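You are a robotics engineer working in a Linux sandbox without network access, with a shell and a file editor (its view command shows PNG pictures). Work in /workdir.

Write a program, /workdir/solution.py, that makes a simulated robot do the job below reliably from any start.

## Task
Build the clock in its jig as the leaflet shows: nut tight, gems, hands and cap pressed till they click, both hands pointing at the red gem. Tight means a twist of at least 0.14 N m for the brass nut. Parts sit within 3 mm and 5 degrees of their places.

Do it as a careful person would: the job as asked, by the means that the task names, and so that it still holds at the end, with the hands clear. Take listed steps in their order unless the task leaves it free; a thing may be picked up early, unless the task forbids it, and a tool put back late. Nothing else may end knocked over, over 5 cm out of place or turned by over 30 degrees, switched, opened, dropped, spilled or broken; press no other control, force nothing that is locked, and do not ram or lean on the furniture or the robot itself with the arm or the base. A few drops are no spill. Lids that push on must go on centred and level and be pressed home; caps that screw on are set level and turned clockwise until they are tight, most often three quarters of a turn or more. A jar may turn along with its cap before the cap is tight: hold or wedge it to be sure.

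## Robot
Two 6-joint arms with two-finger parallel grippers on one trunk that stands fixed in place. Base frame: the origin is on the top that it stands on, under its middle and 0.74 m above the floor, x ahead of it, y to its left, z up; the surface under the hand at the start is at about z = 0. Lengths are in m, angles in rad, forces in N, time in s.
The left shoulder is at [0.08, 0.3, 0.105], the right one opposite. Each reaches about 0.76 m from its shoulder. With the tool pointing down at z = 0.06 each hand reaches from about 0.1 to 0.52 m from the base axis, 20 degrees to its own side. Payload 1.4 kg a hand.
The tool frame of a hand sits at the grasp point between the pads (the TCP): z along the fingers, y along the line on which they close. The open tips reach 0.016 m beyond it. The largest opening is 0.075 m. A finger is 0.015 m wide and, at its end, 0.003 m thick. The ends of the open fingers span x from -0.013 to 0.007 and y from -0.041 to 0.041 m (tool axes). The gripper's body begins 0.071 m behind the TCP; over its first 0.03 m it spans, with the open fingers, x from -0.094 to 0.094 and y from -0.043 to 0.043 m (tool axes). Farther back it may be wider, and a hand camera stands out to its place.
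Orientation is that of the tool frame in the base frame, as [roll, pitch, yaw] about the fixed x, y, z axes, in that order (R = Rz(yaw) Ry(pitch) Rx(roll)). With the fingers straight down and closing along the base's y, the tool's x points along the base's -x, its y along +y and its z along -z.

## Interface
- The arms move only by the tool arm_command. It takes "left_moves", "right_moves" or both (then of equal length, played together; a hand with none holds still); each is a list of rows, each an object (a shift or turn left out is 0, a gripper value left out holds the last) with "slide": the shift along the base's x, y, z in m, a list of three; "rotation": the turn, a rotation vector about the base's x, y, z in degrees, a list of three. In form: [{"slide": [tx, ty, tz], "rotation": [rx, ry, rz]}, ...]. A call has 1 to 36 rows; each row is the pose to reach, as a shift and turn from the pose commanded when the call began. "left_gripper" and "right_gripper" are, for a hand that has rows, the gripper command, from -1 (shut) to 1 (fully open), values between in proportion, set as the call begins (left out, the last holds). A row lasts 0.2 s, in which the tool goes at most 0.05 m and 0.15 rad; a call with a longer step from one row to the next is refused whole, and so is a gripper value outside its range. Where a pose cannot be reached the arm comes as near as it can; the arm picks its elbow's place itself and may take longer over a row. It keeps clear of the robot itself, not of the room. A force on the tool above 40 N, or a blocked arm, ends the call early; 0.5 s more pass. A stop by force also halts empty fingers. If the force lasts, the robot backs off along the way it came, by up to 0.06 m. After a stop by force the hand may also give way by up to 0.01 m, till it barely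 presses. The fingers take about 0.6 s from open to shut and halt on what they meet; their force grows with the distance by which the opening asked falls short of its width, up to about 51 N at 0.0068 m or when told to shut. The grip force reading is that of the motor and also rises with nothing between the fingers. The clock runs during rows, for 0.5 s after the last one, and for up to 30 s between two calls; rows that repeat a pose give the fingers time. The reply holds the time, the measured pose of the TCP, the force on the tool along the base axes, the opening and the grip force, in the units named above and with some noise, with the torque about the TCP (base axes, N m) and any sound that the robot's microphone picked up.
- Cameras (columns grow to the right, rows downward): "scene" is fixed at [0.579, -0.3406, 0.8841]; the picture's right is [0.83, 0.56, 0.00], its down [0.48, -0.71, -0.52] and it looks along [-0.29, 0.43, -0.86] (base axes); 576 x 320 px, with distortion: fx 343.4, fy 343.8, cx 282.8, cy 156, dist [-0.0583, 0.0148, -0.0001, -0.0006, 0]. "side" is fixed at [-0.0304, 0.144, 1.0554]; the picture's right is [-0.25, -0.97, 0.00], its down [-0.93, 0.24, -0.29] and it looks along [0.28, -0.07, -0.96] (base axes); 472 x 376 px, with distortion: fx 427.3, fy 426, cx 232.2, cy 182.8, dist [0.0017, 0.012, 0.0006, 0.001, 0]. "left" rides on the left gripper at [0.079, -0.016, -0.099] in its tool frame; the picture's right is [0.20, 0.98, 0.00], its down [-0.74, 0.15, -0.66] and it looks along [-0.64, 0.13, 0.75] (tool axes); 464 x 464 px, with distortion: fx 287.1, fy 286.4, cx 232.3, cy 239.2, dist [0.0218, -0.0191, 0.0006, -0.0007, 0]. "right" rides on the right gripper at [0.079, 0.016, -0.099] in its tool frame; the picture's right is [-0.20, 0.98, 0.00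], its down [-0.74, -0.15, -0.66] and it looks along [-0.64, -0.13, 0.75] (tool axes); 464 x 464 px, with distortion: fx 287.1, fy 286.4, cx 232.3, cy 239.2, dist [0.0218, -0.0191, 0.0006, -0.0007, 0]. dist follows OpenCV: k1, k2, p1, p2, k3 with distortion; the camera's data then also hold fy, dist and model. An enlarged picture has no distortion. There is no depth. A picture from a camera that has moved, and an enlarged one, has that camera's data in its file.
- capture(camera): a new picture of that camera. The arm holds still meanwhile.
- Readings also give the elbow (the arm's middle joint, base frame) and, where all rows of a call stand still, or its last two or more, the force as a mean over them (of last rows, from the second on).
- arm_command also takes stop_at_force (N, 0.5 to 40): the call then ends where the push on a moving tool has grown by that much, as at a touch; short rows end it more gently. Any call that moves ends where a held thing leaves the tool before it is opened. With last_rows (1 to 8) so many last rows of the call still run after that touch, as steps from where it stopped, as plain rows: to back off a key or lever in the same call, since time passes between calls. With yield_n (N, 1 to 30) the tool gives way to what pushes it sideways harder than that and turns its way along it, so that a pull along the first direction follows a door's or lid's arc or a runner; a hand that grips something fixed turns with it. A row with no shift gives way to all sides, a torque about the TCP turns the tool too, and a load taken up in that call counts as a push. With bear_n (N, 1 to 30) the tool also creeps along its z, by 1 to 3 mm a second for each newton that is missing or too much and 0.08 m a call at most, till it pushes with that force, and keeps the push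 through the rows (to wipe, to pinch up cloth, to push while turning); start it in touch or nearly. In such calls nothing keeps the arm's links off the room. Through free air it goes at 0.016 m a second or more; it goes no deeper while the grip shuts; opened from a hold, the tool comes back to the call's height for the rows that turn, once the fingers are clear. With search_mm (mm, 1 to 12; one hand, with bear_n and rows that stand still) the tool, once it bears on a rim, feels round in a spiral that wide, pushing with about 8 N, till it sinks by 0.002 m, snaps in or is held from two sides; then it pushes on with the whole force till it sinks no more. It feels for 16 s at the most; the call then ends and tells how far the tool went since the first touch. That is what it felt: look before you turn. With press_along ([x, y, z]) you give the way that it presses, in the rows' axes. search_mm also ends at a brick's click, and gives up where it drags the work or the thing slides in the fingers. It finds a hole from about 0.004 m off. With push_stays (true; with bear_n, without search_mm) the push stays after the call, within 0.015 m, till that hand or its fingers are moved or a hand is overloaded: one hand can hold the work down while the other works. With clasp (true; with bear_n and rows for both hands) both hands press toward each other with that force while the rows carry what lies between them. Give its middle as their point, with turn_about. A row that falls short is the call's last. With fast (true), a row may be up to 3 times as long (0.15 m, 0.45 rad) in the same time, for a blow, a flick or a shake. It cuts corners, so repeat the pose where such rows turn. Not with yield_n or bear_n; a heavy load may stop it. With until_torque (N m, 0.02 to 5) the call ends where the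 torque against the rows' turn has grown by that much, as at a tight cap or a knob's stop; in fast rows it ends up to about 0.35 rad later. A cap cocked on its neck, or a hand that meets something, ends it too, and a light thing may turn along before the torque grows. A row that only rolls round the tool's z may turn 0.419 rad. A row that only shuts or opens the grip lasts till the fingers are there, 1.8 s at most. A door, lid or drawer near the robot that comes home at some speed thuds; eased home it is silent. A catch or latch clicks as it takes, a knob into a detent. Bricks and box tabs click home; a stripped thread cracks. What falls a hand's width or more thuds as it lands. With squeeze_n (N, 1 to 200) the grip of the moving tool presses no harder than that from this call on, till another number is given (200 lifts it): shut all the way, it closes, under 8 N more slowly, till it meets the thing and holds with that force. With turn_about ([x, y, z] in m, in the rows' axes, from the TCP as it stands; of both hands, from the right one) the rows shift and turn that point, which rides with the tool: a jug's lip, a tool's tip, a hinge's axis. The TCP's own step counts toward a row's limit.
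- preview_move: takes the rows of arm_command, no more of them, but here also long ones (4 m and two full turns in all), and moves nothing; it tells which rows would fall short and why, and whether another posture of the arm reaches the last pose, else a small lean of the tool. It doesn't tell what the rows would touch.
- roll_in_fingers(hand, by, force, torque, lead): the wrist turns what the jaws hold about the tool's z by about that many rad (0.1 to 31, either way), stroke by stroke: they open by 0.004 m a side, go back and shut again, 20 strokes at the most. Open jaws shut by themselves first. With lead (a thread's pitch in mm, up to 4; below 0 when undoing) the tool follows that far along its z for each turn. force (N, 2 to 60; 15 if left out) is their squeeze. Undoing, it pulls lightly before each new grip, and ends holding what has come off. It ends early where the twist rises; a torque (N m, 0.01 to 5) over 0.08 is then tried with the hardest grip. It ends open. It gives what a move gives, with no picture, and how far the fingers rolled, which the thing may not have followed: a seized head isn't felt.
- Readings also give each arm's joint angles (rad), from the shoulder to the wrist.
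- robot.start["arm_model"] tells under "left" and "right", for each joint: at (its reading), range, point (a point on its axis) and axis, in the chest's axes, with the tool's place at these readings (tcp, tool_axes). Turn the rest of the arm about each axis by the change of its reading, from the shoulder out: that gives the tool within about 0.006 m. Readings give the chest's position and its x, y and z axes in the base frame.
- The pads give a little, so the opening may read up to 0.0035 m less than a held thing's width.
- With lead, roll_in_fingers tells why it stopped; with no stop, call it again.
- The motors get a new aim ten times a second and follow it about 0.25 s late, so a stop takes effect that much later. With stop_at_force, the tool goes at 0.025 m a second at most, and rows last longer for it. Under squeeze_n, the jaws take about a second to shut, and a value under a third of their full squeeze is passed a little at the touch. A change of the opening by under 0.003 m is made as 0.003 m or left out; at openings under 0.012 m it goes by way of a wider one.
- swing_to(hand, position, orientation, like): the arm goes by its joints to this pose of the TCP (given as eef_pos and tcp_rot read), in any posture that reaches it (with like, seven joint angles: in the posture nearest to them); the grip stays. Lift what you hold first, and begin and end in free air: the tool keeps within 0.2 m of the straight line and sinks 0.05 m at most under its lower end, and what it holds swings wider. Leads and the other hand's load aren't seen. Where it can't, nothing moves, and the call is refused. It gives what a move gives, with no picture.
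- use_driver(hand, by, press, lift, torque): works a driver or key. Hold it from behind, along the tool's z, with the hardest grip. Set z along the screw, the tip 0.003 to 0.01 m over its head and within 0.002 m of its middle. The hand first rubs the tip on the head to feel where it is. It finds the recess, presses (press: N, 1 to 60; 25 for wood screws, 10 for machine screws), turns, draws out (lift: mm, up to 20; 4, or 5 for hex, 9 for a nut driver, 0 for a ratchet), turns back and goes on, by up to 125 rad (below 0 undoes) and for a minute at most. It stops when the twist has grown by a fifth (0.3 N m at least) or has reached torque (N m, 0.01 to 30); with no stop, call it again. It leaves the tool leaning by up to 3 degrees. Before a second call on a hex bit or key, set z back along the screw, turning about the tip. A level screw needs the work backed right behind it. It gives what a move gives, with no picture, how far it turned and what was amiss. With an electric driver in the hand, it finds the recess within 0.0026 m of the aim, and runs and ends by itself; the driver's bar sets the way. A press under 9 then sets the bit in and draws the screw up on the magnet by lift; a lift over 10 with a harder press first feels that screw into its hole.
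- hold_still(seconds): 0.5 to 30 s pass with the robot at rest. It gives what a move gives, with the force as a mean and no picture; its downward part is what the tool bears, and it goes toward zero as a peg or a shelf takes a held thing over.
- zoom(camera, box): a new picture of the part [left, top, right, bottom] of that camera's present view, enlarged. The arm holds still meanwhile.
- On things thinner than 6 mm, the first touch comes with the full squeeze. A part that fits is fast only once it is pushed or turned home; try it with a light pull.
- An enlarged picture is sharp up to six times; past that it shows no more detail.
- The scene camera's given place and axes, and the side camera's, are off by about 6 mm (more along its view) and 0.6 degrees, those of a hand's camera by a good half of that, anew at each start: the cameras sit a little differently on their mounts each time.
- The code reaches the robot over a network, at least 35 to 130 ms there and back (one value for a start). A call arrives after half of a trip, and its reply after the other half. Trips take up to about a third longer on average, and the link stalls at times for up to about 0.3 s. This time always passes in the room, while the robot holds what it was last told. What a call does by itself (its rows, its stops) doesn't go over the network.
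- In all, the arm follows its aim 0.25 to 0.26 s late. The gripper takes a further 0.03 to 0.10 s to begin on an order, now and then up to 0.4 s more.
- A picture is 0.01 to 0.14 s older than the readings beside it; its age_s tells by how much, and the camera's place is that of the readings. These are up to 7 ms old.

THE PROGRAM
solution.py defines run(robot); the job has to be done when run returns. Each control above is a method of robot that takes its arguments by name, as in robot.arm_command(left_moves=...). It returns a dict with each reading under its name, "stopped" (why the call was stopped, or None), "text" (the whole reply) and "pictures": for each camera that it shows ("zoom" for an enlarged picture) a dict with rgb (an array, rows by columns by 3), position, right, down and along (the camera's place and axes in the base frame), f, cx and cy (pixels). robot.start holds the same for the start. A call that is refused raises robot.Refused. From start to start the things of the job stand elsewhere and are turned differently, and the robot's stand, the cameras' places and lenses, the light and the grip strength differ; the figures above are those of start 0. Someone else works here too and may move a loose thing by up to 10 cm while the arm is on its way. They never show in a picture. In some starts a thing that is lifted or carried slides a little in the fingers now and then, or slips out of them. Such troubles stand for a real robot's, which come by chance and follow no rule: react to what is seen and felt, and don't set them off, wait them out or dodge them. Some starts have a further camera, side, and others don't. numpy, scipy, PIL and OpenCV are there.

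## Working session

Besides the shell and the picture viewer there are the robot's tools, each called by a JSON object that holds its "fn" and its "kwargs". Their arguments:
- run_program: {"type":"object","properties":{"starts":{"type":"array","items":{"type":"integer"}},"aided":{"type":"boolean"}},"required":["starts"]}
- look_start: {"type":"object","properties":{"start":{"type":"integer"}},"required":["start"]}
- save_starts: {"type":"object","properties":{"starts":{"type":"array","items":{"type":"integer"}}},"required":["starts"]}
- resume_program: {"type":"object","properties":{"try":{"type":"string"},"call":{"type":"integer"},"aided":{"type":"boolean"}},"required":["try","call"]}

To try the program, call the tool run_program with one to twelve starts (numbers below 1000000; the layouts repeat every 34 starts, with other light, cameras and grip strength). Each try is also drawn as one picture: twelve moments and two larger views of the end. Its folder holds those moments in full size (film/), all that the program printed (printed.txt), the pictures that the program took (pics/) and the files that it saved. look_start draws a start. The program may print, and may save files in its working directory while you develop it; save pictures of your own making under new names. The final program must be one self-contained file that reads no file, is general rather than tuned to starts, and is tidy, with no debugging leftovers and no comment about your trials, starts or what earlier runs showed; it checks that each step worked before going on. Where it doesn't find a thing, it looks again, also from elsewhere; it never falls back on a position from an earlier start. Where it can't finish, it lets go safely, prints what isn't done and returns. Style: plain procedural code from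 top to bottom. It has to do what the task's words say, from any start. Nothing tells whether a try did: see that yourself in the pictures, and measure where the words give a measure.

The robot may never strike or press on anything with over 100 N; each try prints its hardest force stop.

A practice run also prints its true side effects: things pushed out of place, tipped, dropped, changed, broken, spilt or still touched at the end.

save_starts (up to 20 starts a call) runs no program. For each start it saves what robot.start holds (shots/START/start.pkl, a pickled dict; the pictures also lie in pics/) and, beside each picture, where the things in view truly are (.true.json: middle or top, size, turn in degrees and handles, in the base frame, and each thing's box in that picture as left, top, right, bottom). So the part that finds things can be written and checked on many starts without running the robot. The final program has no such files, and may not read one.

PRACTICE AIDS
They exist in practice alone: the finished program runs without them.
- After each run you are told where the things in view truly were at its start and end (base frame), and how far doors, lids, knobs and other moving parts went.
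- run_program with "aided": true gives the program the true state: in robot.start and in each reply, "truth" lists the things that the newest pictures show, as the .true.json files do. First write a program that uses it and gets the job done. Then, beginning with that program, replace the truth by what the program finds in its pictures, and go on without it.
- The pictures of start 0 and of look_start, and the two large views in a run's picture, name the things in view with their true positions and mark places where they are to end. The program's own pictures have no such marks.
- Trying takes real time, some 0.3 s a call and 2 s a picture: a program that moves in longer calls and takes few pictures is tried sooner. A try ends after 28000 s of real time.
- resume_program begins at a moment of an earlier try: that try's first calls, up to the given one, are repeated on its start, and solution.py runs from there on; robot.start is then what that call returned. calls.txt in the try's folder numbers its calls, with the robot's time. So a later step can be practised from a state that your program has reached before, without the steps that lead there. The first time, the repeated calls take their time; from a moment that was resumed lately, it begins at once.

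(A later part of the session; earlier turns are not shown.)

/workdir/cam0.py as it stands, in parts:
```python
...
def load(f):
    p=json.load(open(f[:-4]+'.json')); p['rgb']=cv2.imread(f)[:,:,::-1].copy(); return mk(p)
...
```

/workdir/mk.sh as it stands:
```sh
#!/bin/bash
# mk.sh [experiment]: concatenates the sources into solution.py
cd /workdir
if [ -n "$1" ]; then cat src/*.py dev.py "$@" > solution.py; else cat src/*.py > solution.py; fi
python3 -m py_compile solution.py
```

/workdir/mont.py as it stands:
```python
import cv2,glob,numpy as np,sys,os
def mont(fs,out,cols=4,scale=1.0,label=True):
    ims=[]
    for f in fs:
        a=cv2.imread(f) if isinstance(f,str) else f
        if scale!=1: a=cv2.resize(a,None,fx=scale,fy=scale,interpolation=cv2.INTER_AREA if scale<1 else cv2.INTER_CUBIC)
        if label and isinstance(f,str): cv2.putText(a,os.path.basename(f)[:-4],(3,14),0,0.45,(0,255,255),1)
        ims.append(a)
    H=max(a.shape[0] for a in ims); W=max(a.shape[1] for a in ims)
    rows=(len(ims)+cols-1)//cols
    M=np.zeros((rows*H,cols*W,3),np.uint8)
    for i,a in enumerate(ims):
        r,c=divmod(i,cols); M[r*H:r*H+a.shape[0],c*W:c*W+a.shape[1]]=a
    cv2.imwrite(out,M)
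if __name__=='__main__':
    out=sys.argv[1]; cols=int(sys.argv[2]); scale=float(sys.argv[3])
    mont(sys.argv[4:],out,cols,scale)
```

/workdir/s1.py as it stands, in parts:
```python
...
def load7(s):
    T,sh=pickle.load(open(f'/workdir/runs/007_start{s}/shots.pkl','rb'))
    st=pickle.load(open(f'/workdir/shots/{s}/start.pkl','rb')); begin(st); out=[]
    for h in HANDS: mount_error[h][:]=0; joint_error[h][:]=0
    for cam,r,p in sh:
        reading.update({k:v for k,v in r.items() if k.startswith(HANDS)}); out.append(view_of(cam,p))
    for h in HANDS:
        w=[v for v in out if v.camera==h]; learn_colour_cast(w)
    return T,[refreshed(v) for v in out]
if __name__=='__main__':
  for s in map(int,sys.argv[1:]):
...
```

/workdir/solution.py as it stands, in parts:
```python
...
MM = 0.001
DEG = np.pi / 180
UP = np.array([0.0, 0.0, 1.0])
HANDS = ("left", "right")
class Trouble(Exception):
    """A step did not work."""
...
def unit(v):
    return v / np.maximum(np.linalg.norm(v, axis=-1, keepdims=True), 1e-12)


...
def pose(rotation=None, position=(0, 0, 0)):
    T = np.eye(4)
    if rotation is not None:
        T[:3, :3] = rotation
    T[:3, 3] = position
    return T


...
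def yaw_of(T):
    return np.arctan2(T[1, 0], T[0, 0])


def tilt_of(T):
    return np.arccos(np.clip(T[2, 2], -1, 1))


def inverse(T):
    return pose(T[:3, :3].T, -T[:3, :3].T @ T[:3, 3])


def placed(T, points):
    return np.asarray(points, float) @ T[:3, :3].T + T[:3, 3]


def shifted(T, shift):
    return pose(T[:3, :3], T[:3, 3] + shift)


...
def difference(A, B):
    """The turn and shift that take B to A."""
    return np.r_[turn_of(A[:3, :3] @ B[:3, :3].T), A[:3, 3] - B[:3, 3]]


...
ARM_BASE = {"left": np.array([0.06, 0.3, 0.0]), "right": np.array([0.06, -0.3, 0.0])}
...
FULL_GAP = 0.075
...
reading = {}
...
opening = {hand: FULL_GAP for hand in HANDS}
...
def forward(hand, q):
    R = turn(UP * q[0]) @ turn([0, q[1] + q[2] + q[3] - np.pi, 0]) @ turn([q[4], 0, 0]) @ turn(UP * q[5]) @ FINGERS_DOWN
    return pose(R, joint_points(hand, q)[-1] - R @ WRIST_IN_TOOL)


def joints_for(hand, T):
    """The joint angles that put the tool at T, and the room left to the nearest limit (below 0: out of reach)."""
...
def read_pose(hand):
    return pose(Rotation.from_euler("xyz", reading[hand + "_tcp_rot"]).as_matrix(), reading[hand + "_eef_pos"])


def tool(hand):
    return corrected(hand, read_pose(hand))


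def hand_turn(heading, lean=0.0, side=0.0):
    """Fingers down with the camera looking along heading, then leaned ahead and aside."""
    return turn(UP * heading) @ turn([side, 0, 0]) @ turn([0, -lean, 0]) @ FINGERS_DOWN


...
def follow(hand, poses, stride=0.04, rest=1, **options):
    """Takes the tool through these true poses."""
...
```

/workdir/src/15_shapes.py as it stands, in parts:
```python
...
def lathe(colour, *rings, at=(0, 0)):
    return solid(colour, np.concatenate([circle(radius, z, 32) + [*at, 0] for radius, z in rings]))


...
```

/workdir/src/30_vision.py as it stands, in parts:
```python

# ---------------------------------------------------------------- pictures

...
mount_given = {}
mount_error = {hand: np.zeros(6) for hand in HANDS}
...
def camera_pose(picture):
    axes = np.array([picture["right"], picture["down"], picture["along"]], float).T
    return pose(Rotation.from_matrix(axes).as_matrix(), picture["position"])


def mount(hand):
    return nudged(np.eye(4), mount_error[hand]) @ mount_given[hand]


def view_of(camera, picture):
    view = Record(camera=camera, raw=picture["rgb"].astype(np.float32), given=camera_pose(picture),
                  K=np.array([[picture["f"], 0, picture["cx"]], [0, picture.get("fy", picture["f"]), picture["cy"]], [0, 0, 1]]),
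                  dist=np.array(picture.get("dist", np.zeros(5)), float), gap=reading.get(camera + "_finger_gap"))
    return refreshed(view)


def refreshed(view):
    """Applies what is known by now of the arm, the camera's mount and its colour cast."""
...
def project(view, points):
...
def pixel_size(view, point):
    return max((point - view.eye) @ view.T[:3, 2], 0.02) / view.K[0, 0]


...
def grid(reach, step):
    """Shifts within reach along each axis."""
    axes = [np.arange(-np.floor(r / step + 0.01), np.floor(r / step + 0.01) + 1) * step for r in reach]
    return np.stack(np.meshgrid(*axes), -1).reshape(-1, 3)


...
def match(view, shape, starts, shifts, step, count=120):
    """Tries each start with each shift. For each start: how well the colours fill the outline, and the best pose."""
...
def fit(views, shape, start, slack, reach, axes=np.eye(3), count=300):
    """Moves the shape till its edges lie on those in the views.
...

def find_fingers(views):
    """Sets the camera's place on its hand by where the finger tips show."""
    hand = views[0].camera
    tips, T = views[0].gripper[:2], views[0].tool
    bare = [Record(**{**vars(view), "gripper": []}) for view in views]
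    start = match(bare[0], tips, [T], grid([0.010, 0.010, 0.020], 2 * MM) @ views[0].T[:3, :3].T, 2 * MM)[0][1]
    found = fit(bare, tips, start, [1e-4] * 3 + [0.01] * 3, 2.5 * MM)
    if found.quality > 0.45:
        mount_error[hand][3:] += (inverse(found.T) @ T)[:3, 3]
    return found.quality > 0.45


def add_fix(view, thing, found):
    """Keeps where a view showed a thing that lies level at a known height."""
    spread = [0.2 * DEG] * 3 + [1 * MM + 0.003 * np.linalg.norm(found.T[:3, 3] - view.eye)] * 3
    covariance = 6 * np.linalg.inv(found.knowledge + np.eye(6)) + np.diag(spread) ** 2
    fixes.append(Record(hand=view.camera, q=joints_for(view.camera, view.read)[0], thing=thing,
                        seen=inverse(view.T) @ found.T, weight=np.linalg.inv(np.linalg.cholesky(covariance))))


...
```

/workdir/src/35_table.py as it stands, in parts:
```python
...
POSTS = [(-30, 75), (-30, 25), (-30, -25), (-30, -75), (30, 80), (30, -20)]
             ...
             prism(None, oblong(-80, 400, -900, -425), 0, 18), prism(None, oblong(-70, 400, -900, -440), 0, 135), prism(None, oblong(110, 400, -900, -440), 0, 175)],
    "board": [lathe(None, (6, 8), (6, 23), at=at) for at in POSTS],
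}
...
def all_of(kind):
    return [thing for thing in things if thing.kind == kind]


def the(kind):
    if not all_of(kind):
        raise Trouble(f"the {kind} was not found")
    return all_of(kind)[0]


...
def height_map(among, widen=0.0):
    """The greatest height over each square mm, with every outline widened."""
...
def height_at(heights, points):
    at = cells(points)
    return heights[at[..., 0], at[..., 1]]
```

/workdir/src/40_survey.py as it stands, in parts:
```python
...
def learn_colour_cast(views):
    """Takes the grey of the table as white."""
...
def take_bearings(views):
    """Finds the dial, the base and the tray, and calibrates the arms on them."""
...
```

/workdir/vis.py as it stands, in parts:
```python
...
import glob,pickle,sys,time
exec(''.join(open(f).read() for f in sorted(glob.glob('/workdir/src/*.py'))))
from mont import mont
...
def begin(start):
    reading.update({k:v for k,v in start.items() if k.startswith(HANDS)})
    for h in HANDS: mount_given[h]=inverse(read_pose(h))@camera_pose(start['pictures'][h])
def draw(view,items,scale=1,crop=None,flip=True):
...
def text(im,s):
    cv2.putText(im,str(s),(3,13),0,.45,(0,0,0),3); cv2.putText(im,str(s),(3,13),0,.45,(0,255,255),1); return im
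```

```bash
cd /workdir && cat > dev.py <<'E'
import pickle, time, base64, zlib, traceback
LOG=open('log.txt','w'); REC=open('rec.pkl','wb'); CALLS=[0]; T0=time.time()
def fmt(x):
    if isinstance(x,np.ndarray): return np.round(x,1).tolist() if x.ndim==1 else where(x)
    return round(float(x),2) if isinstance(x,(float,np.floating)) else x
def where(T): return '(%.1f %.1f %.1f y%.1f t%.1f)'%(*T[:3,3]/MM,yaw_of(T)/DEG,tilt_of(T)/DEG)
def log(*a): print('[%d %ds]'%(CALLS[0],time.time()-T0),*[fmt(x) for x in a],file=LOG,flush=True)
def dm(d): return 'r%s s%s'%(np.round(d[:3]/DEG,1).tolist(),np.round(d[3:]/MM,1).tolist())
def slim(r): return {**r,'pictures':{k:{**p,'rgb':None} for k,p in r.get('pictures',{}).items()}}
plain_call=call
def call(control,**a):
    if CALLS[0]==0 and REC.tell()==0: pickle.dump(robot.start,REC)
    CALLS[0]+=1
    try: r=plain_call(control,**a)
    except Trouble as e:
        pickle.dump((control,a,str(e)),REC); REC.flush(); log('REFUSED',e); raise
    pickle.dump((control,a,slim(r)),REC); REC.flush()
    extra={k:v for k,v in r.items() if not k.startswith(HANDS+('chest',)) and k not in('text','clock','pictures','truth','arm_model') and v is not None}
    if extra: log('  >',control,{k:v for k,v in a.items() if 'moves' not in k},extra)
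    return r
STATE=('things','fixes','joint_error','mount_error','mount_given','table_colour','opening')
def checkpoint(name):
    log('CHECKPOINT',name); pickle.dump({k:globals()[k] for k in STATE},open('state_%d.pkl'%CALLS[0],'wb'))
def restore(blob):
    for k,v in pickle.loads(zlib.decompress(base64.b64decode(blob))).items(): globals()[k]=v
E
cat > replay.py <<'E'
# offline replay of a recorded try: from replay import *; R=Replay('009_start0'); G=R.load(); G['run'](R)
import pickle,glob,os,sys,cv2,numpy as np,re
np.set_printoptions(precision=2,suppress=True,linewidth=170)
class Ended(BaseException): pass
class Replay:
    class Refused(Exception): pass
    def __init__(s,run,stop=None):
        s.dir='/workdir/runs/'+run; f=open(s.dir+'/rec.pkl','rb'); s.start=pickle.load(f); s.calls=[]; s.stop=stop
        try:
            while 1: s.calls.append(pickle.load(f))
        except EOFError: pass
        pics=sorted((p for p in glob.glob(s.dir+'/pics/*.png') if not os.path.basename(p).startswith('000')),key=lambda p:int(os.path.basename(p).split('_')[0]))
        idx=[i for i,c in enumerate(s.calls) if isinstance(c[2],dict) and c[2]['pictures']]
        s.pic=dict(zip(idx[::-1],pics[::-1])); s.i=0
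    def reply(s,n):
        r=s.calls[n-1][2]
        if isinstance(r,str): raise s.Refused(r)
        return {**r,'pictures':{k:{**p,'rgb':cv2.imread(s.pic[n-1])[:,:,::-1].copy()} for k,p in r['pictures'].items()}}
    def __getattr__(s,name):
        def f(**a):
            if s.i>=len(s.calls) or s.i==s.stop: raise Ended('end')
            if s.calls[s.i][0]!=name: raise Ended(f'call {s.i+1}: {name} for {s.calls[s.i][0]}')
            s.i+=1; return s.reply(s.i)
        return f
def play(run,stop=None,source=None):
    """runs the recorded program (or source) up to call stop; returns its globals and the locals of the frames"""
    R=Replay(run,stop); os.makedirs('/tmp/rp',exist_ok=True); os.chdir('/tmp/rp'); G={'__name__':'sol'}
    src=source or R.dir+'/solution.py'; exec(compile(open(src).read(),src,'exec'),G); L={}
    try: G['run'](R)
    except Ended as e:
        print('ended:',e); tb=e.__traceback__
        while tb: L[tb.tb_frame.f_code.co_name]=dict(tb.tb_frame.f_locals); tb=tb.tb_next
    os.chdir('/workdir'); return R,G,L
E
cat >> vis.py <<'E'
from replay import Replay
def state(run,n=None):
    """loads the last checkpoint at or before call n; returns the Replay"""
    R=Replay(run); begin(R.start); fs=sorted((int(f.split('_')[-1][:-4]),f) for f in glob.glob(R.dir+'/state_*.pkl'))
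    fs=[f for k,f in fs if n is None or k<=n]
    if fs:
        for k,v in pickle.load(open(fs[-1],'rb')).items():
            g=globals()[k]
            if isinstance(g,list): g[:]=v
            else: g.update(v)
    return R
def view_at(R,n):
    r=R.reply(n); reading.update({k:v for k,v in r.items() if k.startswith(HANDS)})
    return view_of(R.calls[n-1][1]['camera'],list(r['pictures'].values())[0])
def pictures_of(R): return [i+1 for i in sorted(R.pic)]
E
python3 - <<'E'
import re
s=open('/workdir/src/35_table.py').read()
s=s.replace('"board": [lathe(None, (6, 8), (6, 23), at=at) for at in POSTS],','"board": [lathe(None, (6, 8), (6, 18), at=at) for at in POSTS],')
open('/workdir/src/35_table.py','w').write(s)
E
cat > src/37_moving.py <<'E'


# ---------------------------------------------------------------- moving clear of things

def gripper_points(gap):
    """Points on the finger ends and on the rest of the gripper, in the tool frame."""
    half = gap / 2 / MM
    ends = [(x, side * (half + y), z) for z, heel, thick in ((16, -6, 3), (9, -11.6, 4.2), (2, -17.3, 5.4), (-11.3, -28, 7.7))
            for x in np.linspace(heel, 6.5, 4) for y in (0, thick) for side in (1, -1)]
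    rest = [(x, side * (half + y), z) for x, y, z in ((-53, 13, -35), (7, 17, -35), (7, 27, -58), (-94, 4, -62)) for side in (1, -1)]
    rest += [(x, y, z) for x in (-94, -47, 0, 47, 94) for y in (-43, 0, 43) for z in (-71, -101)]
    rest += [(x, y, z) for x in (78, 112) for y in (-33, 0, 33) for z in (-98, -132)]
    rest += [(x, y, z) for x in (-84, -44, -4) for y in (-40, 0, 40) for z in (-135, -170, -200)]
    return np.array(ends) * MM, np.array(rest) * MM


def clearance(heights, points):
    return np.min(points[..., 2] - height_at(heights, points))


def room_around(among):
    return Record(fine=height_map(among, 1.5 * MM), wide=height_map(among, 10 * MM))


def fits(room, T, gap):
    ends, rest = gripper_points(gap)
    return clearance(room.fine, placed(T, ends)) > 0.3 * MM and clearance(room.wide, placed(T, rest)) > 4 * MM


def joint_way(hand, corners, step=0.09):
    way = []
    for a, b in zip(corners, corners[1:]):
        count = int(np.ceil(np.abs(b - a).max() / step))
        way += [forward(hand, a + (b - a) * (i + 1) / count) for i in range(count)]
        way += way[-1:]
    return way


def travel(hand, T, held=None):
    """Goes to T by the joints, lifted at the shoulder as far as it takes to pass over everything."""
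    first, last = joints_for(hand, tool(hand))[0], joints_for(hand, T)[0]
    points = np.concatenate(gripper_points(opening[hand]) + ((placed(held.inside, corners_of(held.thing.kind)),) if held else ()))
    heights = height_map([thing for thing in things if not held or thing is not held.thing], 15 * MM)
    best = (-np.inf, None)
    for up, down in sorted(((a, b) for a in LIFTS for b in LIFTS), key=sum):
        corners = [first, first - up * SHOULDER, last - down * SHOULDER, last]
        clear = min(clearance(heights, placed(step, points)) for step in [forward(hand, corners[1])] + joint_way(hand, corners[1:3], 0.04))
        best = max(best, (clear, corners), key=lambda entry: entry[0])
        if clear > 15 * MM:
            break
    way = joint_way(hand, best[1])
    reply = follow(hand, way or [T])
    if reply["stopped"]:
        raise Trouble(f"the {hand} arm was stopped: {reply['stopped']}")


def settle(hand, T, tolerance=0.6 * MM, tries=4):
    """Takes up what the soft joints leave undone."""
    for _ in range(tries):
        miss = difference(T, tool(hand))
        if np.linalg.norm(miss[3:]) < tolerance and np.linalg.norm(miss[:3]) < 0.6 * DEG:
            break
        follow(hand, [T], 0.01)


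def park(hand):
    q = np.array([90 * DEG if hand == "left" else -90 * DEG, -0.45, 2.0, 1.35, 0, 0])
    if np.abs(joints_for(hand, tool(hand))[0] - q).max() > 0.2:
        travel(hand, forward(hand, q))


def bearing_of(hand, point):
    return np.arctan2(*(point - ARM_BASE[hand])[1::-1])


def viewpoint(hand, point, room, distance=0.22, aside=0.0):
    """A tool pose from which the hand's camera sees the point clear of the fingers, or None."""
    poses = []
    for lean in np.arange(-10, 41, 10) * DEG:
        for heading in np.arange(-100, 101, 20) * DEG:
            for away in (distance, 0.85 * distance, 1.2 * distance):
                R = hand_turn(bearing_of(hand, point) + heading, lean)
                T = pose(R, point - R @ placed(mount(hand), away * unit(np.array([0, -0.4, 1]))))
                poses.append((abs(heading - aside) + 1.5 * abs(lean) + 2 * abs(away / distance - 1), T))
    for _, T in sorted(poses, key=lambda entry: entry[0]):
        if joints_for(hand, T)[1] > 0.06 and fits(room, shifted(T, -0.02 * UP), FULL_GAP):
            return T
    return None


def take(camera, box=None):
    if box is None:
        return view_of(camera, call("capture", camera=camera)["pictures"][camera])
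    return view_of(camera, call("zoom", camera=camera, box=box)["pictures"]["zoom"])


def close_up(hand, point, radius):
    """An enlarged picture of what lies within radius of the point."""
    lens = Record(**{**vars(lenses[hand]), "T": tool(hand) @ mount(hand)})
    lens.eye = lens.T[:3, 3]
    size = np.array(lens.rgb.shape[1::-1])
    half = int(np.clip(radius / pixel_size(lens, point), size.min() / 12, size.min() / 2))
    middle = np.clip(project(lens, point), half, size - half).astype(int)
    return take(hand, [int(edge) for edge in (*(middle - half), *(middle + half))])
E
python3 - <<'E'
s=open('/workdir/src/37_moving.py').read()
s=s.replace("def gripper_points(gap):",'''SHOULDER = np.eye(6)[1]
LIFTS = (0, 0.06, 0.12, 0.2, 0.3, 0.45)
lenses = {}


def corners_of(kind):
    return np.concatenate([piece.points for piece in SHAPES[kind]])


def gripper_points(gap):''',1)
open('/workdir/src/37_moving.py','w').write(s)
s=open('/workdir/src/30_vision.py').read()
a=s.index('def find_fingers'); b=s.index('def add_fix')
s=s[:a]+'''def find_fingers(views):
    """Sets the camera's place on its hand by where the finger tips show."""
    shifts = []
    for view in views:
        tips, T, bare = view.gripper[:2], view.tool, Record(**{**vars(view), "gripper": []})
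        start = match(bare, tips, [T], grid([0.010, 0.010, 0.020], 2 * MM) @ view.T[:3, :3].T, 2 * MM)[0][1]
        found = fit([bare], tips, start, [1e-4] * 3 + [0.01] * 3, 2.5 * MM)
        if found.quality > 0.45:
            shifts.append((inverse(found.T) @ T)[:3, 3])
    if not shifts:
        raise Trouble(f"the {views[0].camera} camera does not show the fingers")
    mount_error[views[0].camera][3:] += np.median(shifts, axis=0)


'''+s[b:]
open('/workdir/src/30_vision.py','w').write(s)
E
cat > exp.py <<'E'
def run(r):
    global robot
    robot=r; reading.update({k:v for k,v in r.start.items() if k.startswith(HANDS)})
    for hand in HANDS:
        mount_given[hand]=inverse(read_pose(hand))@camera_pose(r.start['pictures'][hand]); lenses[hand]=view_of(hand,r.start['pictures'][hand])
    for hand in HANDS:
        T=tool(hand); follow(hand,[shifted(T,[-0.03,0,0.15-T[2,3]])])
    park('right'); views=[]
    for hand,bs in (('left',(-70,-30,10,50,85)),('right',(70,30,-10))):
        mine=[]
        for b in bs:
            o=np.array([np.cos(b*DEG),np.sin(b*DEG),0])
            travel(hand,pose(hand_turn(b*DEG,3*DEG),ARM_BASE[hand]+0.21*o+0.175*UP)); mine.append(take(hand))
        park(hand); learn_colour_cast(mine); find_fingers([refreshed(v) for v in mine]); views+=[refreshed(v) for v in mine]
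    take_bearings(views); log([(t.kind,where(t.T)) for t in things])
    base=the('base').T
    for hand,points in (('left',[(all_of('dial')[0].T[:3,3] if all_of('dial') else placed(base,[.05,.28,.03]),(-40,50)),(placed(base,[0,0,.036]),(-50,50)),(placed(base,[-.044,-.235,.012]),(0,)),(placed(base,[.116,-.2,.012]),(0,)),(placed(base,[.15,.03,.012]),(0,))]),
                        ('right',[(placed(base,[-.044,-.235,.012]),(-50,50)),(placed(base,[.116,-.24,.012]),(0,60)),(placed(base,[0,0,.036]),(0,)),(placed(base,[0,-.37,0]),(0,))])):
        room=room_around(things)
        for p,asides in points:
            for a in asides:
                T=viewpoint(hand,p,room,0.22,a*DEG); log(hand,p/MM,a,T)
                if T is not None: travel(hand,T); views.append(take(hand))
        park(hand)
    checkpoint('x')
E
./mk.sh exp.py
```

```text
(no output)
```

{"fn": "run_program", "kwargs": {"starts": [0,6,19,27,14,25]}}

```text
start 0: the program ran to its end; ended at 134 s after 51 calls; force stops 0; side effects: none; picture: runs/009_start0/film.png
truly, at the start (base frame, m): clock movement middle [0.172, 0.071, 0.027], turned -88.0 degrees; rubber washer middle [0.422, -0.035, 0.02], turned -90.0 degrees; clock dial middle [0.325, 0.429, 0.032], turned -76.0 degrees; steel washer middle [0.422, -0.085, 0.019], turned -90.0 degrees; brass nut middle [0.422, -0.135, 0.022], turned -90.0 degrees; hour hand middle [0.482, -0.048, 0.022], turned 180.0 degrees; minute hand middle [0.482, -0.158, 0.022], turned -180.0 degrees; centre cap middle [0.407, -0.207, 0.014], turned -137.0 degrees; green gem middle [0.292, -0.085, 0.017], turned -90.0 degrees; pink gem middle [0.332, -0.125, 0.017], turned -90.0 degrees; blue gem middle [0.171, -0.041, 0.008], turned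 39.0 degrees; green gem middle [0.365, -0.231, 0.008], turned 16.0 degrees; pink gem middle [0.319, -0.276, 0.008], turned -114.0 degrees; blue gem middle [0.332, -0.085, 0.017], turned -90.0 degrees; green gem middle [0.252, -0.125, 0.017], turned -90.0 degrees; pink gem middle [0.292, -0.045, 0.017], turned -90.0 degrees
truly, at the end (base frame, m): clock movement middle [0.172, 0.071, 0.027], turned -88.0 degrees; rubber washer middle [0.422, -0.035, 0.02], turned -90.0 degrees; clock dial middle [0.325, 0.429, 0.032], turned -76.0 degrees; steel washer middle [0.422, -0.085, 0.019], turned -90.0 degrees; brass nut middle [0.422, -0.135, 0.022], turned -90.0 degrees; hour hand middle [0.482, -0.048, 0.022], turned 180.0 degrees; minute hand middle [0.482, -0.158, 0.022], turned -180.0 degrees; centre cap middle [0.407, -0.207, 0.014], turned -137.0 degrees; green gem middle [0.292, -0.085, 0.017], turned -90.0 degrees; pink gem middle [0.332, -0.125, 0.017], turned -90.0 degrees; blue gem middle [0.171, -0.041, 0.008], turned 39.0 degrees; green gem middle [0.365, -0.231, 0.008], turned 16.0 degrees; pink gem middle [0.319, -0.276, 0.008], turned -114.0 degrees; blue gem middle [0.332, -0.085, 0.017], turned -90.0 degrees; green gem middle [0.252, -0.125, 0.017], turned -90.0 degrees; pink gem middle [0.292, -0.045, 0.017], turned -90.0 degrees

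start 6: the program ran to its end; ended at 127 s after 49 calls; force stops 0; side effects: none; picture: runs/009_start6/film.png
truly, at the start (base frame, m): clock movement middle [0.153, 0.512, 0.027], turned 107.0 degrees; rubber washer middle [0.422, 0.165, 0.02], turned -90.0 degrees; clock dial middle [0.365, 0.631, 0.032], turned -100.0 degrees; steel washer middle [0.422, 0.115, 0.019], turned -90.0 degrees; brass nut middle [0.422, 0.065, 0.022], turned -90.0 degrees; hour hand middle [0.482, 0.152, 0.022], turned 180.0 degrees; minute hand middle [0.482, 0.042, 0.022], turned -180.0 degrees; centre cap middle [0.375, -0.014, 0.006], turned 21.0 degrees; green gem middle [0.297, 0.121, 0.017], turned -93.0 degrees; pink gem middle [0.335, 0.079, 0.017], turned -93.0 degrees; blue gem middle [0.204, 0.145, 0.008], turned -58.0 degrees; green gem middle [0.287, -0.028, 0.008], turned -83.0 degrees; pink gem middle [0.204, -0.01, 0.008], turned -77.0 degrees; blue gem middle [0.337, 0.119, 0.017], turned -93.0 degrees; green gem middle [0.164, 0.197, 0.009], turned -102.0 degrees; pink gem middle [0.3, 0.161, 0.017], turned -93.0 degrees
truly, at the end (base frame, m): clock movement middle [0.153, 0.512, 0.027], turned 107.0 degrees; rubber washer middle [0.422, 0.165, 0.02], turned -90.0 degrees; clock dial middle [0.365, 0.631, 0.032], turned -100.0 degrees; steel washer middle [0.422, 0.115, 0.019], turned -90.0 degrees; brass nut middle [0.422, 0.065, 0.022], turned -90.0 degrees; hour hand middle [0.482, 0.152, 0.022], turned 180.0 degrees; minute hand middle [0.482, 0.042, 0.022], turned -180.0 degrees; green gem middle [0.297, 0.121, 0.017], turned -93.0 degrees; pink gem middle [0.335, 0.079, 0.017], turned -93.0 degrees; blue gem middle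 [0.204, 0.145, 0.008], turned -58.0 degrees; green gem middle [0.287, -0.028, 0.008], turned -83.0 degrees; pink gem middle [0.204, -0.01, 0.008], turned -77.0 degrees; blue gem middle [0.337, 0.119, 0.017], turned -93.0 degrees; green gem middle [0.164, 0.197, 0.009], turned -102.0 degrees; pink gem middle [0.3, 0.161, 0.017], turned -93.0 degrees; blue gem middle [0.261, -0.064, 0.009], turned -94.0 degrees

start 19: the program ran to its end; ended at 135 s after 51 calls; force stops 0; side effects: none; picture: runs/009_start19/film.png
truly, at the start (base frame, m): clock movement middle [0.146, 0.217, 0.027], turned 163.0 degrees; rubber washer middle [0.422, -0.135, 0.02], turned -90.0 degrees; clock dial middle [0.399, 0.236, 0.032], turned -94.0 degrees; steel washer middle [0.422, -0.185, 0.019], turned -90.0 degrees; brass nut middle [0.422, -0.235, 0.022], turned -90.0 degrees; hour hand middle [0.482, -0.148, 0.022], turned 180.0 degrees; minute hand middle [0.482, -0.258, 0.022], turned -180.0 degrees; centre cap middle [0.414, -0.351, 0.006], turned -165.0 degrees; green gem middle [0.38, -0.163, 0.008], turned 6.0 degrees; pink gem middle [0.362, -0.268, 0.008], turned -142.0 degrees; blue gem middle [0.174, -0.051, 0.008], turned -168.0 degrees; green gem middle [0.292, -0.265, 0.017], turned -90.0 degrees; pink gem middle [0.172, -0.125, 0.009], turned 20.0 degrees; blue gem middle [0.332, -0.185, 0.017], turned -90.0 degrees; green gem middle [0.252, -0.225, 0.017], turned -90.0 degrees; pink gem middle [0.306, -0.098, 0.009], turned 60.0 degrees
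truly, at the end (base frame, m): clock movement middle [0.146, 0.217, 0.027], turned 163.0 degrees; rubber washer middle [0.422, -0.135, 0.02], turned -90.0 degrees; clock dial middle [0.399, 0.236, 0.032], turned -94.0 degrees; steel washer middle [0.422, -0.185, 0.019], turned -90.0 degrees; brass nut middle [0.422, -0.235, 0.022], turned -90.0 degrees; hour hand middle [0.482, -0.148, 0.022], turned 180.0 degrees; minute hand middle [0.482, -0.258, 0.022], turned -180.0 degrees; centre cap middle [0.414, -0.351, 0.006], turned -165.0 degrees; green gem middle [0.38, -0.163, 0.008], turned 6.0 degrees; pink gem middle [0.362, -0.268, 0.008], turned -142.0 degrees; blue gem middle [0.174, -0.051, 0.008], turned -168.0 degrees; green gem middle [0.292, -0.265, 0.017], turned -90.0 degrees; pink gem middle [0.172, -0.125, 0.009], turned 20.0 degrees; blue gem middle [0.332, -0.185, 0.017], turned -90.0 degrees; green gem middle [0.252, -0.225, 0.017], turned -90.0 degrees; pink gem middle [0.306, -0.098, 0.009], turned 60.0 degrees

start 27: the program ran to its end; ended at 134 s after 51 calls; force stops 0; side effects: none; picture: runs/009_start27/film.png
truly, at the start (base frame, m): clock movement middle [0.182, 0.203, 0.027], turned 83.0 degrees; rubber washer middle [0.423, -0.091, 0.02], turned -66.0 degrees; clock dial middle [0.352, 0.416, 0.032], turned -91.0 degrees; steel washer middle [0.443, -0.137, 0.019], turned -66.0 degrees; brass nut middle [0.463, -0.183, 0.022], turned -66.0 degrees; hour hand middle [0.483, -0.078, 0.022], turned -156.0 degrees; minute hand middle [0.527, -0.179, 0.022], turned -156.0 degrees; centre cap middle [0.366, -0.19, 0.006], turned 61.0 degrees; green gem middle [0.292, -0.085, 0.017], turned -90.0 degrees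; pink gem middle [0.332, -0.125, 0.017], turned -90.0 degrees; blue gem middle [0.157, -0.021, 0.008], turned -159.0 degrees; green gem middle [0.359, -0.231, 0.008], turned 119.0 degrees; pink gem middle [0.121, -0.15, 0.008], turned -161.0 degrees; blue gem middle [0.332, -0.085, 0.017], turned -90.0 degrees; green gem middle [0.209, -0.164, 0.009], turned 81.0 degrees; pink gem middle [0.233, 0.009, 0.008], turned -117.0 degrees
truly, at the end (base frame, m): clock movement middle [0.182, 0.203, 0.027], turned 83.0 degrees; rubber washer middle [0.423, -0.091, 0.02], turned -66.0 degrees; clock dial middle [0.352, 0.416, 0.032], turned -91.0 degrees; brass nut middle [0.463, -0.183, 0.022], turned -66.0 degrees; hour hand middle [0.483, -0.078, 0.022], turned -156.0 degrees; minute hand middle [0.527, -0.179, 0.022], turned -156.0 degrees; centre cap middle [0.366, -0.19, 0.006], turned 61.0 degrees; green gem middle [0.292, -0.085, 0.017], turned -90.0 degrees; pink gem middle [0.332, -0.125, 0.017], turned -90.0 degrees; blue gem middle [0.157, -0.021, 0.008], turned -159.0 degrees; green gem middle [0.359, -0.231, 0.008], turned 119.0 degrees; pink gem middle [0.121, -0.15, 0.008], turned -161.0 degrees; blue gem middle [0.332, -0.085, 0.017], turned -90.0 degrees; green gem middle [0.209, -0.164, 0.009], turned 81.0 degrees; pink gem middle [0.233, 0.009, 0.008], turned -117.0 degrees; blue gem middle [0.332, -0.165, 0.017], turned -90.0 degrees

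start 14: the program ran to its end; ended at 137 s after 51 calls; force stops 0; side effects: none; picture: runs/009_start14/film.png
truly, at the start (base frame, m): clock movement middle [0.135, 0.194, 0.027], turned -179.0 degrees; rubber washer middle [0.41, -0.051, 0.02], turned -88.0 degrees; clock dial middle [0.384, 0.398, 0.032], turned -121.0 degrees; steel washer middle [0.412, -0.101, 0.019], turned -88.0 degrees; brass nut middle [0.414, -0.151, 0.022], turned -88.0 degrees; hour hand middle [0.471, -0.062, 0.022], turned -178.0 degrees; minute hand middle [0.475, -0.171, 0.022], turned -178.0 degrees; centre cap middle [0.382, -0.187, 0.006], turned 75.0 degrees; green gem middle [0.292, -0.085, 0.017], turned -90.0 degrees; pink gem middle [0.332, -0.125, 0.017], turned -90.0 degrees; blue gem middle [0.098, 0.053, 0.008], turned 115.0 degrees; green gem middle [0.202, -0.137, 0.008], turned -21.0 degrees; pink gem middle [0.212, -0.187, 0.009], turned -162.0 degrees; blue gem middle [0.38, -0.066, 0.009], turned 88.0 degrees; green gem middle [0.11, -0.017, 0.009], turned 35.0 degrees; pink gem middle [0.199, 0.007, 0.009], turned 94.0 degrees
truly, at the end (base frame, m): clock movement middle [0.135, 0.194, 0.027], turned -179.0 degrees; rubber washer middle [0.41, -0.051, 0.02], turned -88.0 degrees; clock dial middle [0.384, 0.398, 0.032], turned -121.0 degrees; steel washer middle [0.412, -0.101, 0.019], turned -88.0 degrees; brass nut middle [0.414, -0.151, 0.022], turned -88.0 degrees; hour hand middle [0.471, -0.062, 0.022], turned -178.0 degrees; minute hand middle [0.475, -0.171, 0.022], turned -178.0 degrees; centre cap middle [0.382, -0.187, 0.006], turned 75.0 degrees; green gem middle [0.292, -0.085, 0.017], turned -90.0 degrees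; pink gem middle [0.332, -0.125, 0.017], turned -90.0 degrees; blue gem middle [0.098, 0.053, 0.008], turned 115.0 degrees; green gem middle [0.202, -0.137, 0.008], turned -21.0 degrees; pink gem middle [0.212, -0.187, 0.009], turned -162.0 degrees; blue gem middle [0.38, -0.066, 0.009], turned 88.0 degrees; green gem middle [0.11, -0.017, 0.009], turned 35.0 degrees; pink gem middle [0.199, 0.007, 0.009], turned 94.0 degrees

start 25: the program ran to its end; ended at 135 s after 51 calls; force stops 0; side effects: none; picture: runs/009_start25/film.png
truly, at the start (base frame, m): clock movement middle [0.215, 0.437, 0.027], turned -13.0 degrees; rubber washer middle [0.412, 0.051, 0.02], turned -87.0 degrees; clock dial middle [0.385, 0.483, 0.032], turned -85.0 degrees; steel washer middle [0.414, 0.001, 0.019], turned -87.0 degrees; brass nut middle [0.417, -0.049, 0.022], turned -87.0 degrees; hour hand middle [0.472, 0.041, 0.022], turned -177.0 degrees; minute hand middle [0.478, -0.069, 0.022], turned -177.0 degrees; centre cap middle [0.395, -0.174, 0.006], turned 134.0 degrees; green gem middle [0.292, 0.015, 0.017], turned -90.0 degrees; pink gem middle [0.23, -0.141, 0.008], turned 114.0 degrees; blue gem middle [0.252, 0.055, 0.017], turned -90.0 degrees; green gem middle [0.384, -0.072, 0.008], turned 107.0 degrees; pink gem middle [0.243, -0.124, 0.008], turned 25.0 degrees; blue gem middle [0.332, 0.015, 0.017], turned -90.0 degrees; green gem middle [0.273, -0.128, 0.008], turned -6.0 degrees; pink gem middle [0.051, 0.133, 0.009], turned -78.0 degrees
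truly, at the end (base frame, m): clock movement middle [0.215, 0.437, 0.027], turned -13.0 degrees; rubber washer middle [0.412, 0.051, 0.02], turned -87.0 degrees; clock dial middle [0.385, 0.483, 0.032], turned -85.0 degrees; steel washer middle [0.414, 0.001, 0.019], turned -87.0 degrees; brass nut middle [0.417, -0.049, 0.022], turned -87.0 degrees; hour hand middle [0.472, 0.041, 0.022], turned -177.0 degrees; minute hand middle [0.478, -0.069, 0.022], turned -177.0 degrees; centre cap middle [0.395, -0.174, 0.006], turned 134.0 degrees; green gem middle [0.292, 0.015, 0.017], turned -90.0 degrees; pink gem middle [0.23, -0.141, 0.008], turned 114.0 degrees; blue gem middle [0.252, 0.055, 0.017], turned -90.0 degrees; green gem middle [0.384, -0.072, 0.008], turned 107.0 degrees; pink gem middle [0.243, -0.124, 0.008], turned 25.0 degrees; blue gem middle [0.332, 0.015, 0.017], turned -90.0 degrees; green gem middle [0.273, -0.128, 0.008], turned -6.0 degrees; pink gem middle [0.051, 0.133, 0.009], turned -78.0 degrees
```

```bash
cd /workdir
cat runs/009_start0/log.txt | cut -c1-200; for s in 6 19 27 14 25; do grep -E "dial|base|CHECK" runs/009_start$s/log.txt | cut -c1-200; done; cat > a1.py <<'E'
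from vis import *
R=state(sys.argv[1]); ims=[]
for n in pictures_of(R):
    v=view_at(R,n); ims.append(text(cv2.resize(draw(v,[(SHAPES[t.kind],t.T) for t in things if (t.T[:3,3]-v.eye)@v.T[:3,2]>.1]),(330,330),interpolation=cv2.INTER_AREA),n))
mont(ims,'v/a.png',6)
E
python3 a1.py 009_start0
```

```text
[5 6s]   > capture {'camera': 'left'} {'taken': ''}
[7 9s]   > capture {'camera': 'left'} {'taken': ''}
[9 10s]   > capture {'camera': 'left'} {'taken': ''}
[11 12s]   > capture {'camera': 'left'} {'taken': ''}
[13 14s]   > capture {'camera': 'left'} {'taken': ''}
[17 22s]   > capture {'camera': 'right'} {'taken': ''}
[19 24s]   > capture {'camera': 'right'} {'taken': ''}
[21 26s]   > capture {'camera': 'right'} {'taken': ''}
[22 54s] [('dial', '(309.1 426.3 30.0 y13.3 t0.0)'), ('base', '(319.8 129.0 0.0 y0.0 t0.0)'), ('tray', '(278.1 -116.6 0.0 y0.7 t0.0)')]
[22 54s] left [309.1, 426.3, 30.0] -40 (314.5 424.0 142.4 y166.9 t180.0)
[24 63s]   > capture {'camera': 'left'} {'taken': ''}
[24 63s] left [309.1, 426.3, 30.0] 50 (310.4 432.0 142.4 y-93.1 t180.0)
[26 65s]   > capture {'camera': 'left'} {'taken': ''}
[26 65s] left [319.8, 129.0, 36.0] -50 (318.5 123.3 148.4 y86.6 t180.0)
[29 71s]   > capture {'camera': 'left'} {'taken': ''}
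[29 71s] left [319.8, 129.0, 36.0] 50 (325.4 130.7 148.4 y-153.4 t180.0)
[31 74s]   > capture {'camera': 'left'} {'taken': ''}
[31 75s] left [276.0, -106.1, 12.0] 0 (268.6 -94.3 123.7 y118.0 t170.0)
[33 78s]   > capture {'camera': 'left'} {'taken': ''}
[33 78s] left [436.0, -71.0, 12.0] 0 (411.8 -48.5 119.6 y135.4 t160.0)
[35 79s]   > capture {'camera': 'left'} {'taken': ''}
[35 79s] left [469.8, 159.1, 12.0] 0 (438.3 168.9 119.6 y161.0 t160.0)
[37 81s]   > capture {'camera': 'left'} {'taken': ''}
[38 85s] right [276.0, -106.1, 12.0] -50 (287.6 -110.0 118.1 y161.9 t180.0)
[40 89s]   > capture {'camera': 'right'} {'taken': ''}
[40 89s] right [276.0, -106.1, 12.0] 50 (273.6 -94.0 118.1 y-78.1 t180.0)
[42 92s]   > capture {'camera': 'right'} {'taken': ''}
[42 92s] right [436.0, -111.0, 12.0] 0 (430.4 -113.9 118.6 y-153.3 t170.0)
[44 96s]   > capture {'camera': 'right'} {'taken': ''}
[44 96s] right [436.0, -111.0, 12.0] 60 (435.8 -117.3 118.6 y-93.3 t170.0)
[46 98s]   > capture {'camera': 'right'} {'taken': ''}
[46 98s] right [319.8, 129.0, 36.0] 0 (307.1 107.7 139.9 y-121.2 t160.0)
[48 100s]   > capture {'camera': 'right'} {'taken': ''}
[48 100s] right [320.1, -241.0, 0.0] 0 (332.1 -238.5 106.1 y-167.2 t180.0)
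[50 102s]   > capture {'camera': 'right'} {'taken': ''}
[51 106s] CHECKPOINT x
[22 48s] [('dial', '(362.1 628.0 30.0 y-9.9 t0.0)'), ('base', '(331.7 326.2 0.0 y-0.6 t0.0)'), ('tray', '(291.8 95.2 0.0 y-3.4 t0.0)')]
[49 97s] CHECKPOINT x
[22 50s] [('base', '(322.8 28.3 0.0 y0.2 t0.0)'), ('tray', '(283.0 -209.2 0.0 y0.5 t0.0)')]
[51 103s] CHECKPOINT x
[22 51s] [('dial', '(341.3 420.6 30.0 y-0.8 t0.0)'), ('base', '(329.8 136.7 0.0 y0.8 t0.0)'), ('tray', '(288.9 -97.8 0.0 y1.0 t0.0)')]
[51 103s] CHECKPOINT x
[22 54s] [('dial', '(366.5 396.0 30.0 y-31.4 t0.0)'), ('base', '(317.8 130.5 0.0 y-0.4 t0.0)'), ('tray', '(274.7 -113.0 0.0 y-0.2 t0.0)')]
[51 109s] CHECKPOINT x
[22 46s] [('dial', '(384.5 472.5 30.0 y3.8 t0.0)'), ('base', '(329.9 222.2 0.0 y-1.4 t0.0)'), ('tray', '(280.9 -11.5 0.0 y-1.3 t0.0)')]
[51 99s] CHECKPOINT x
```

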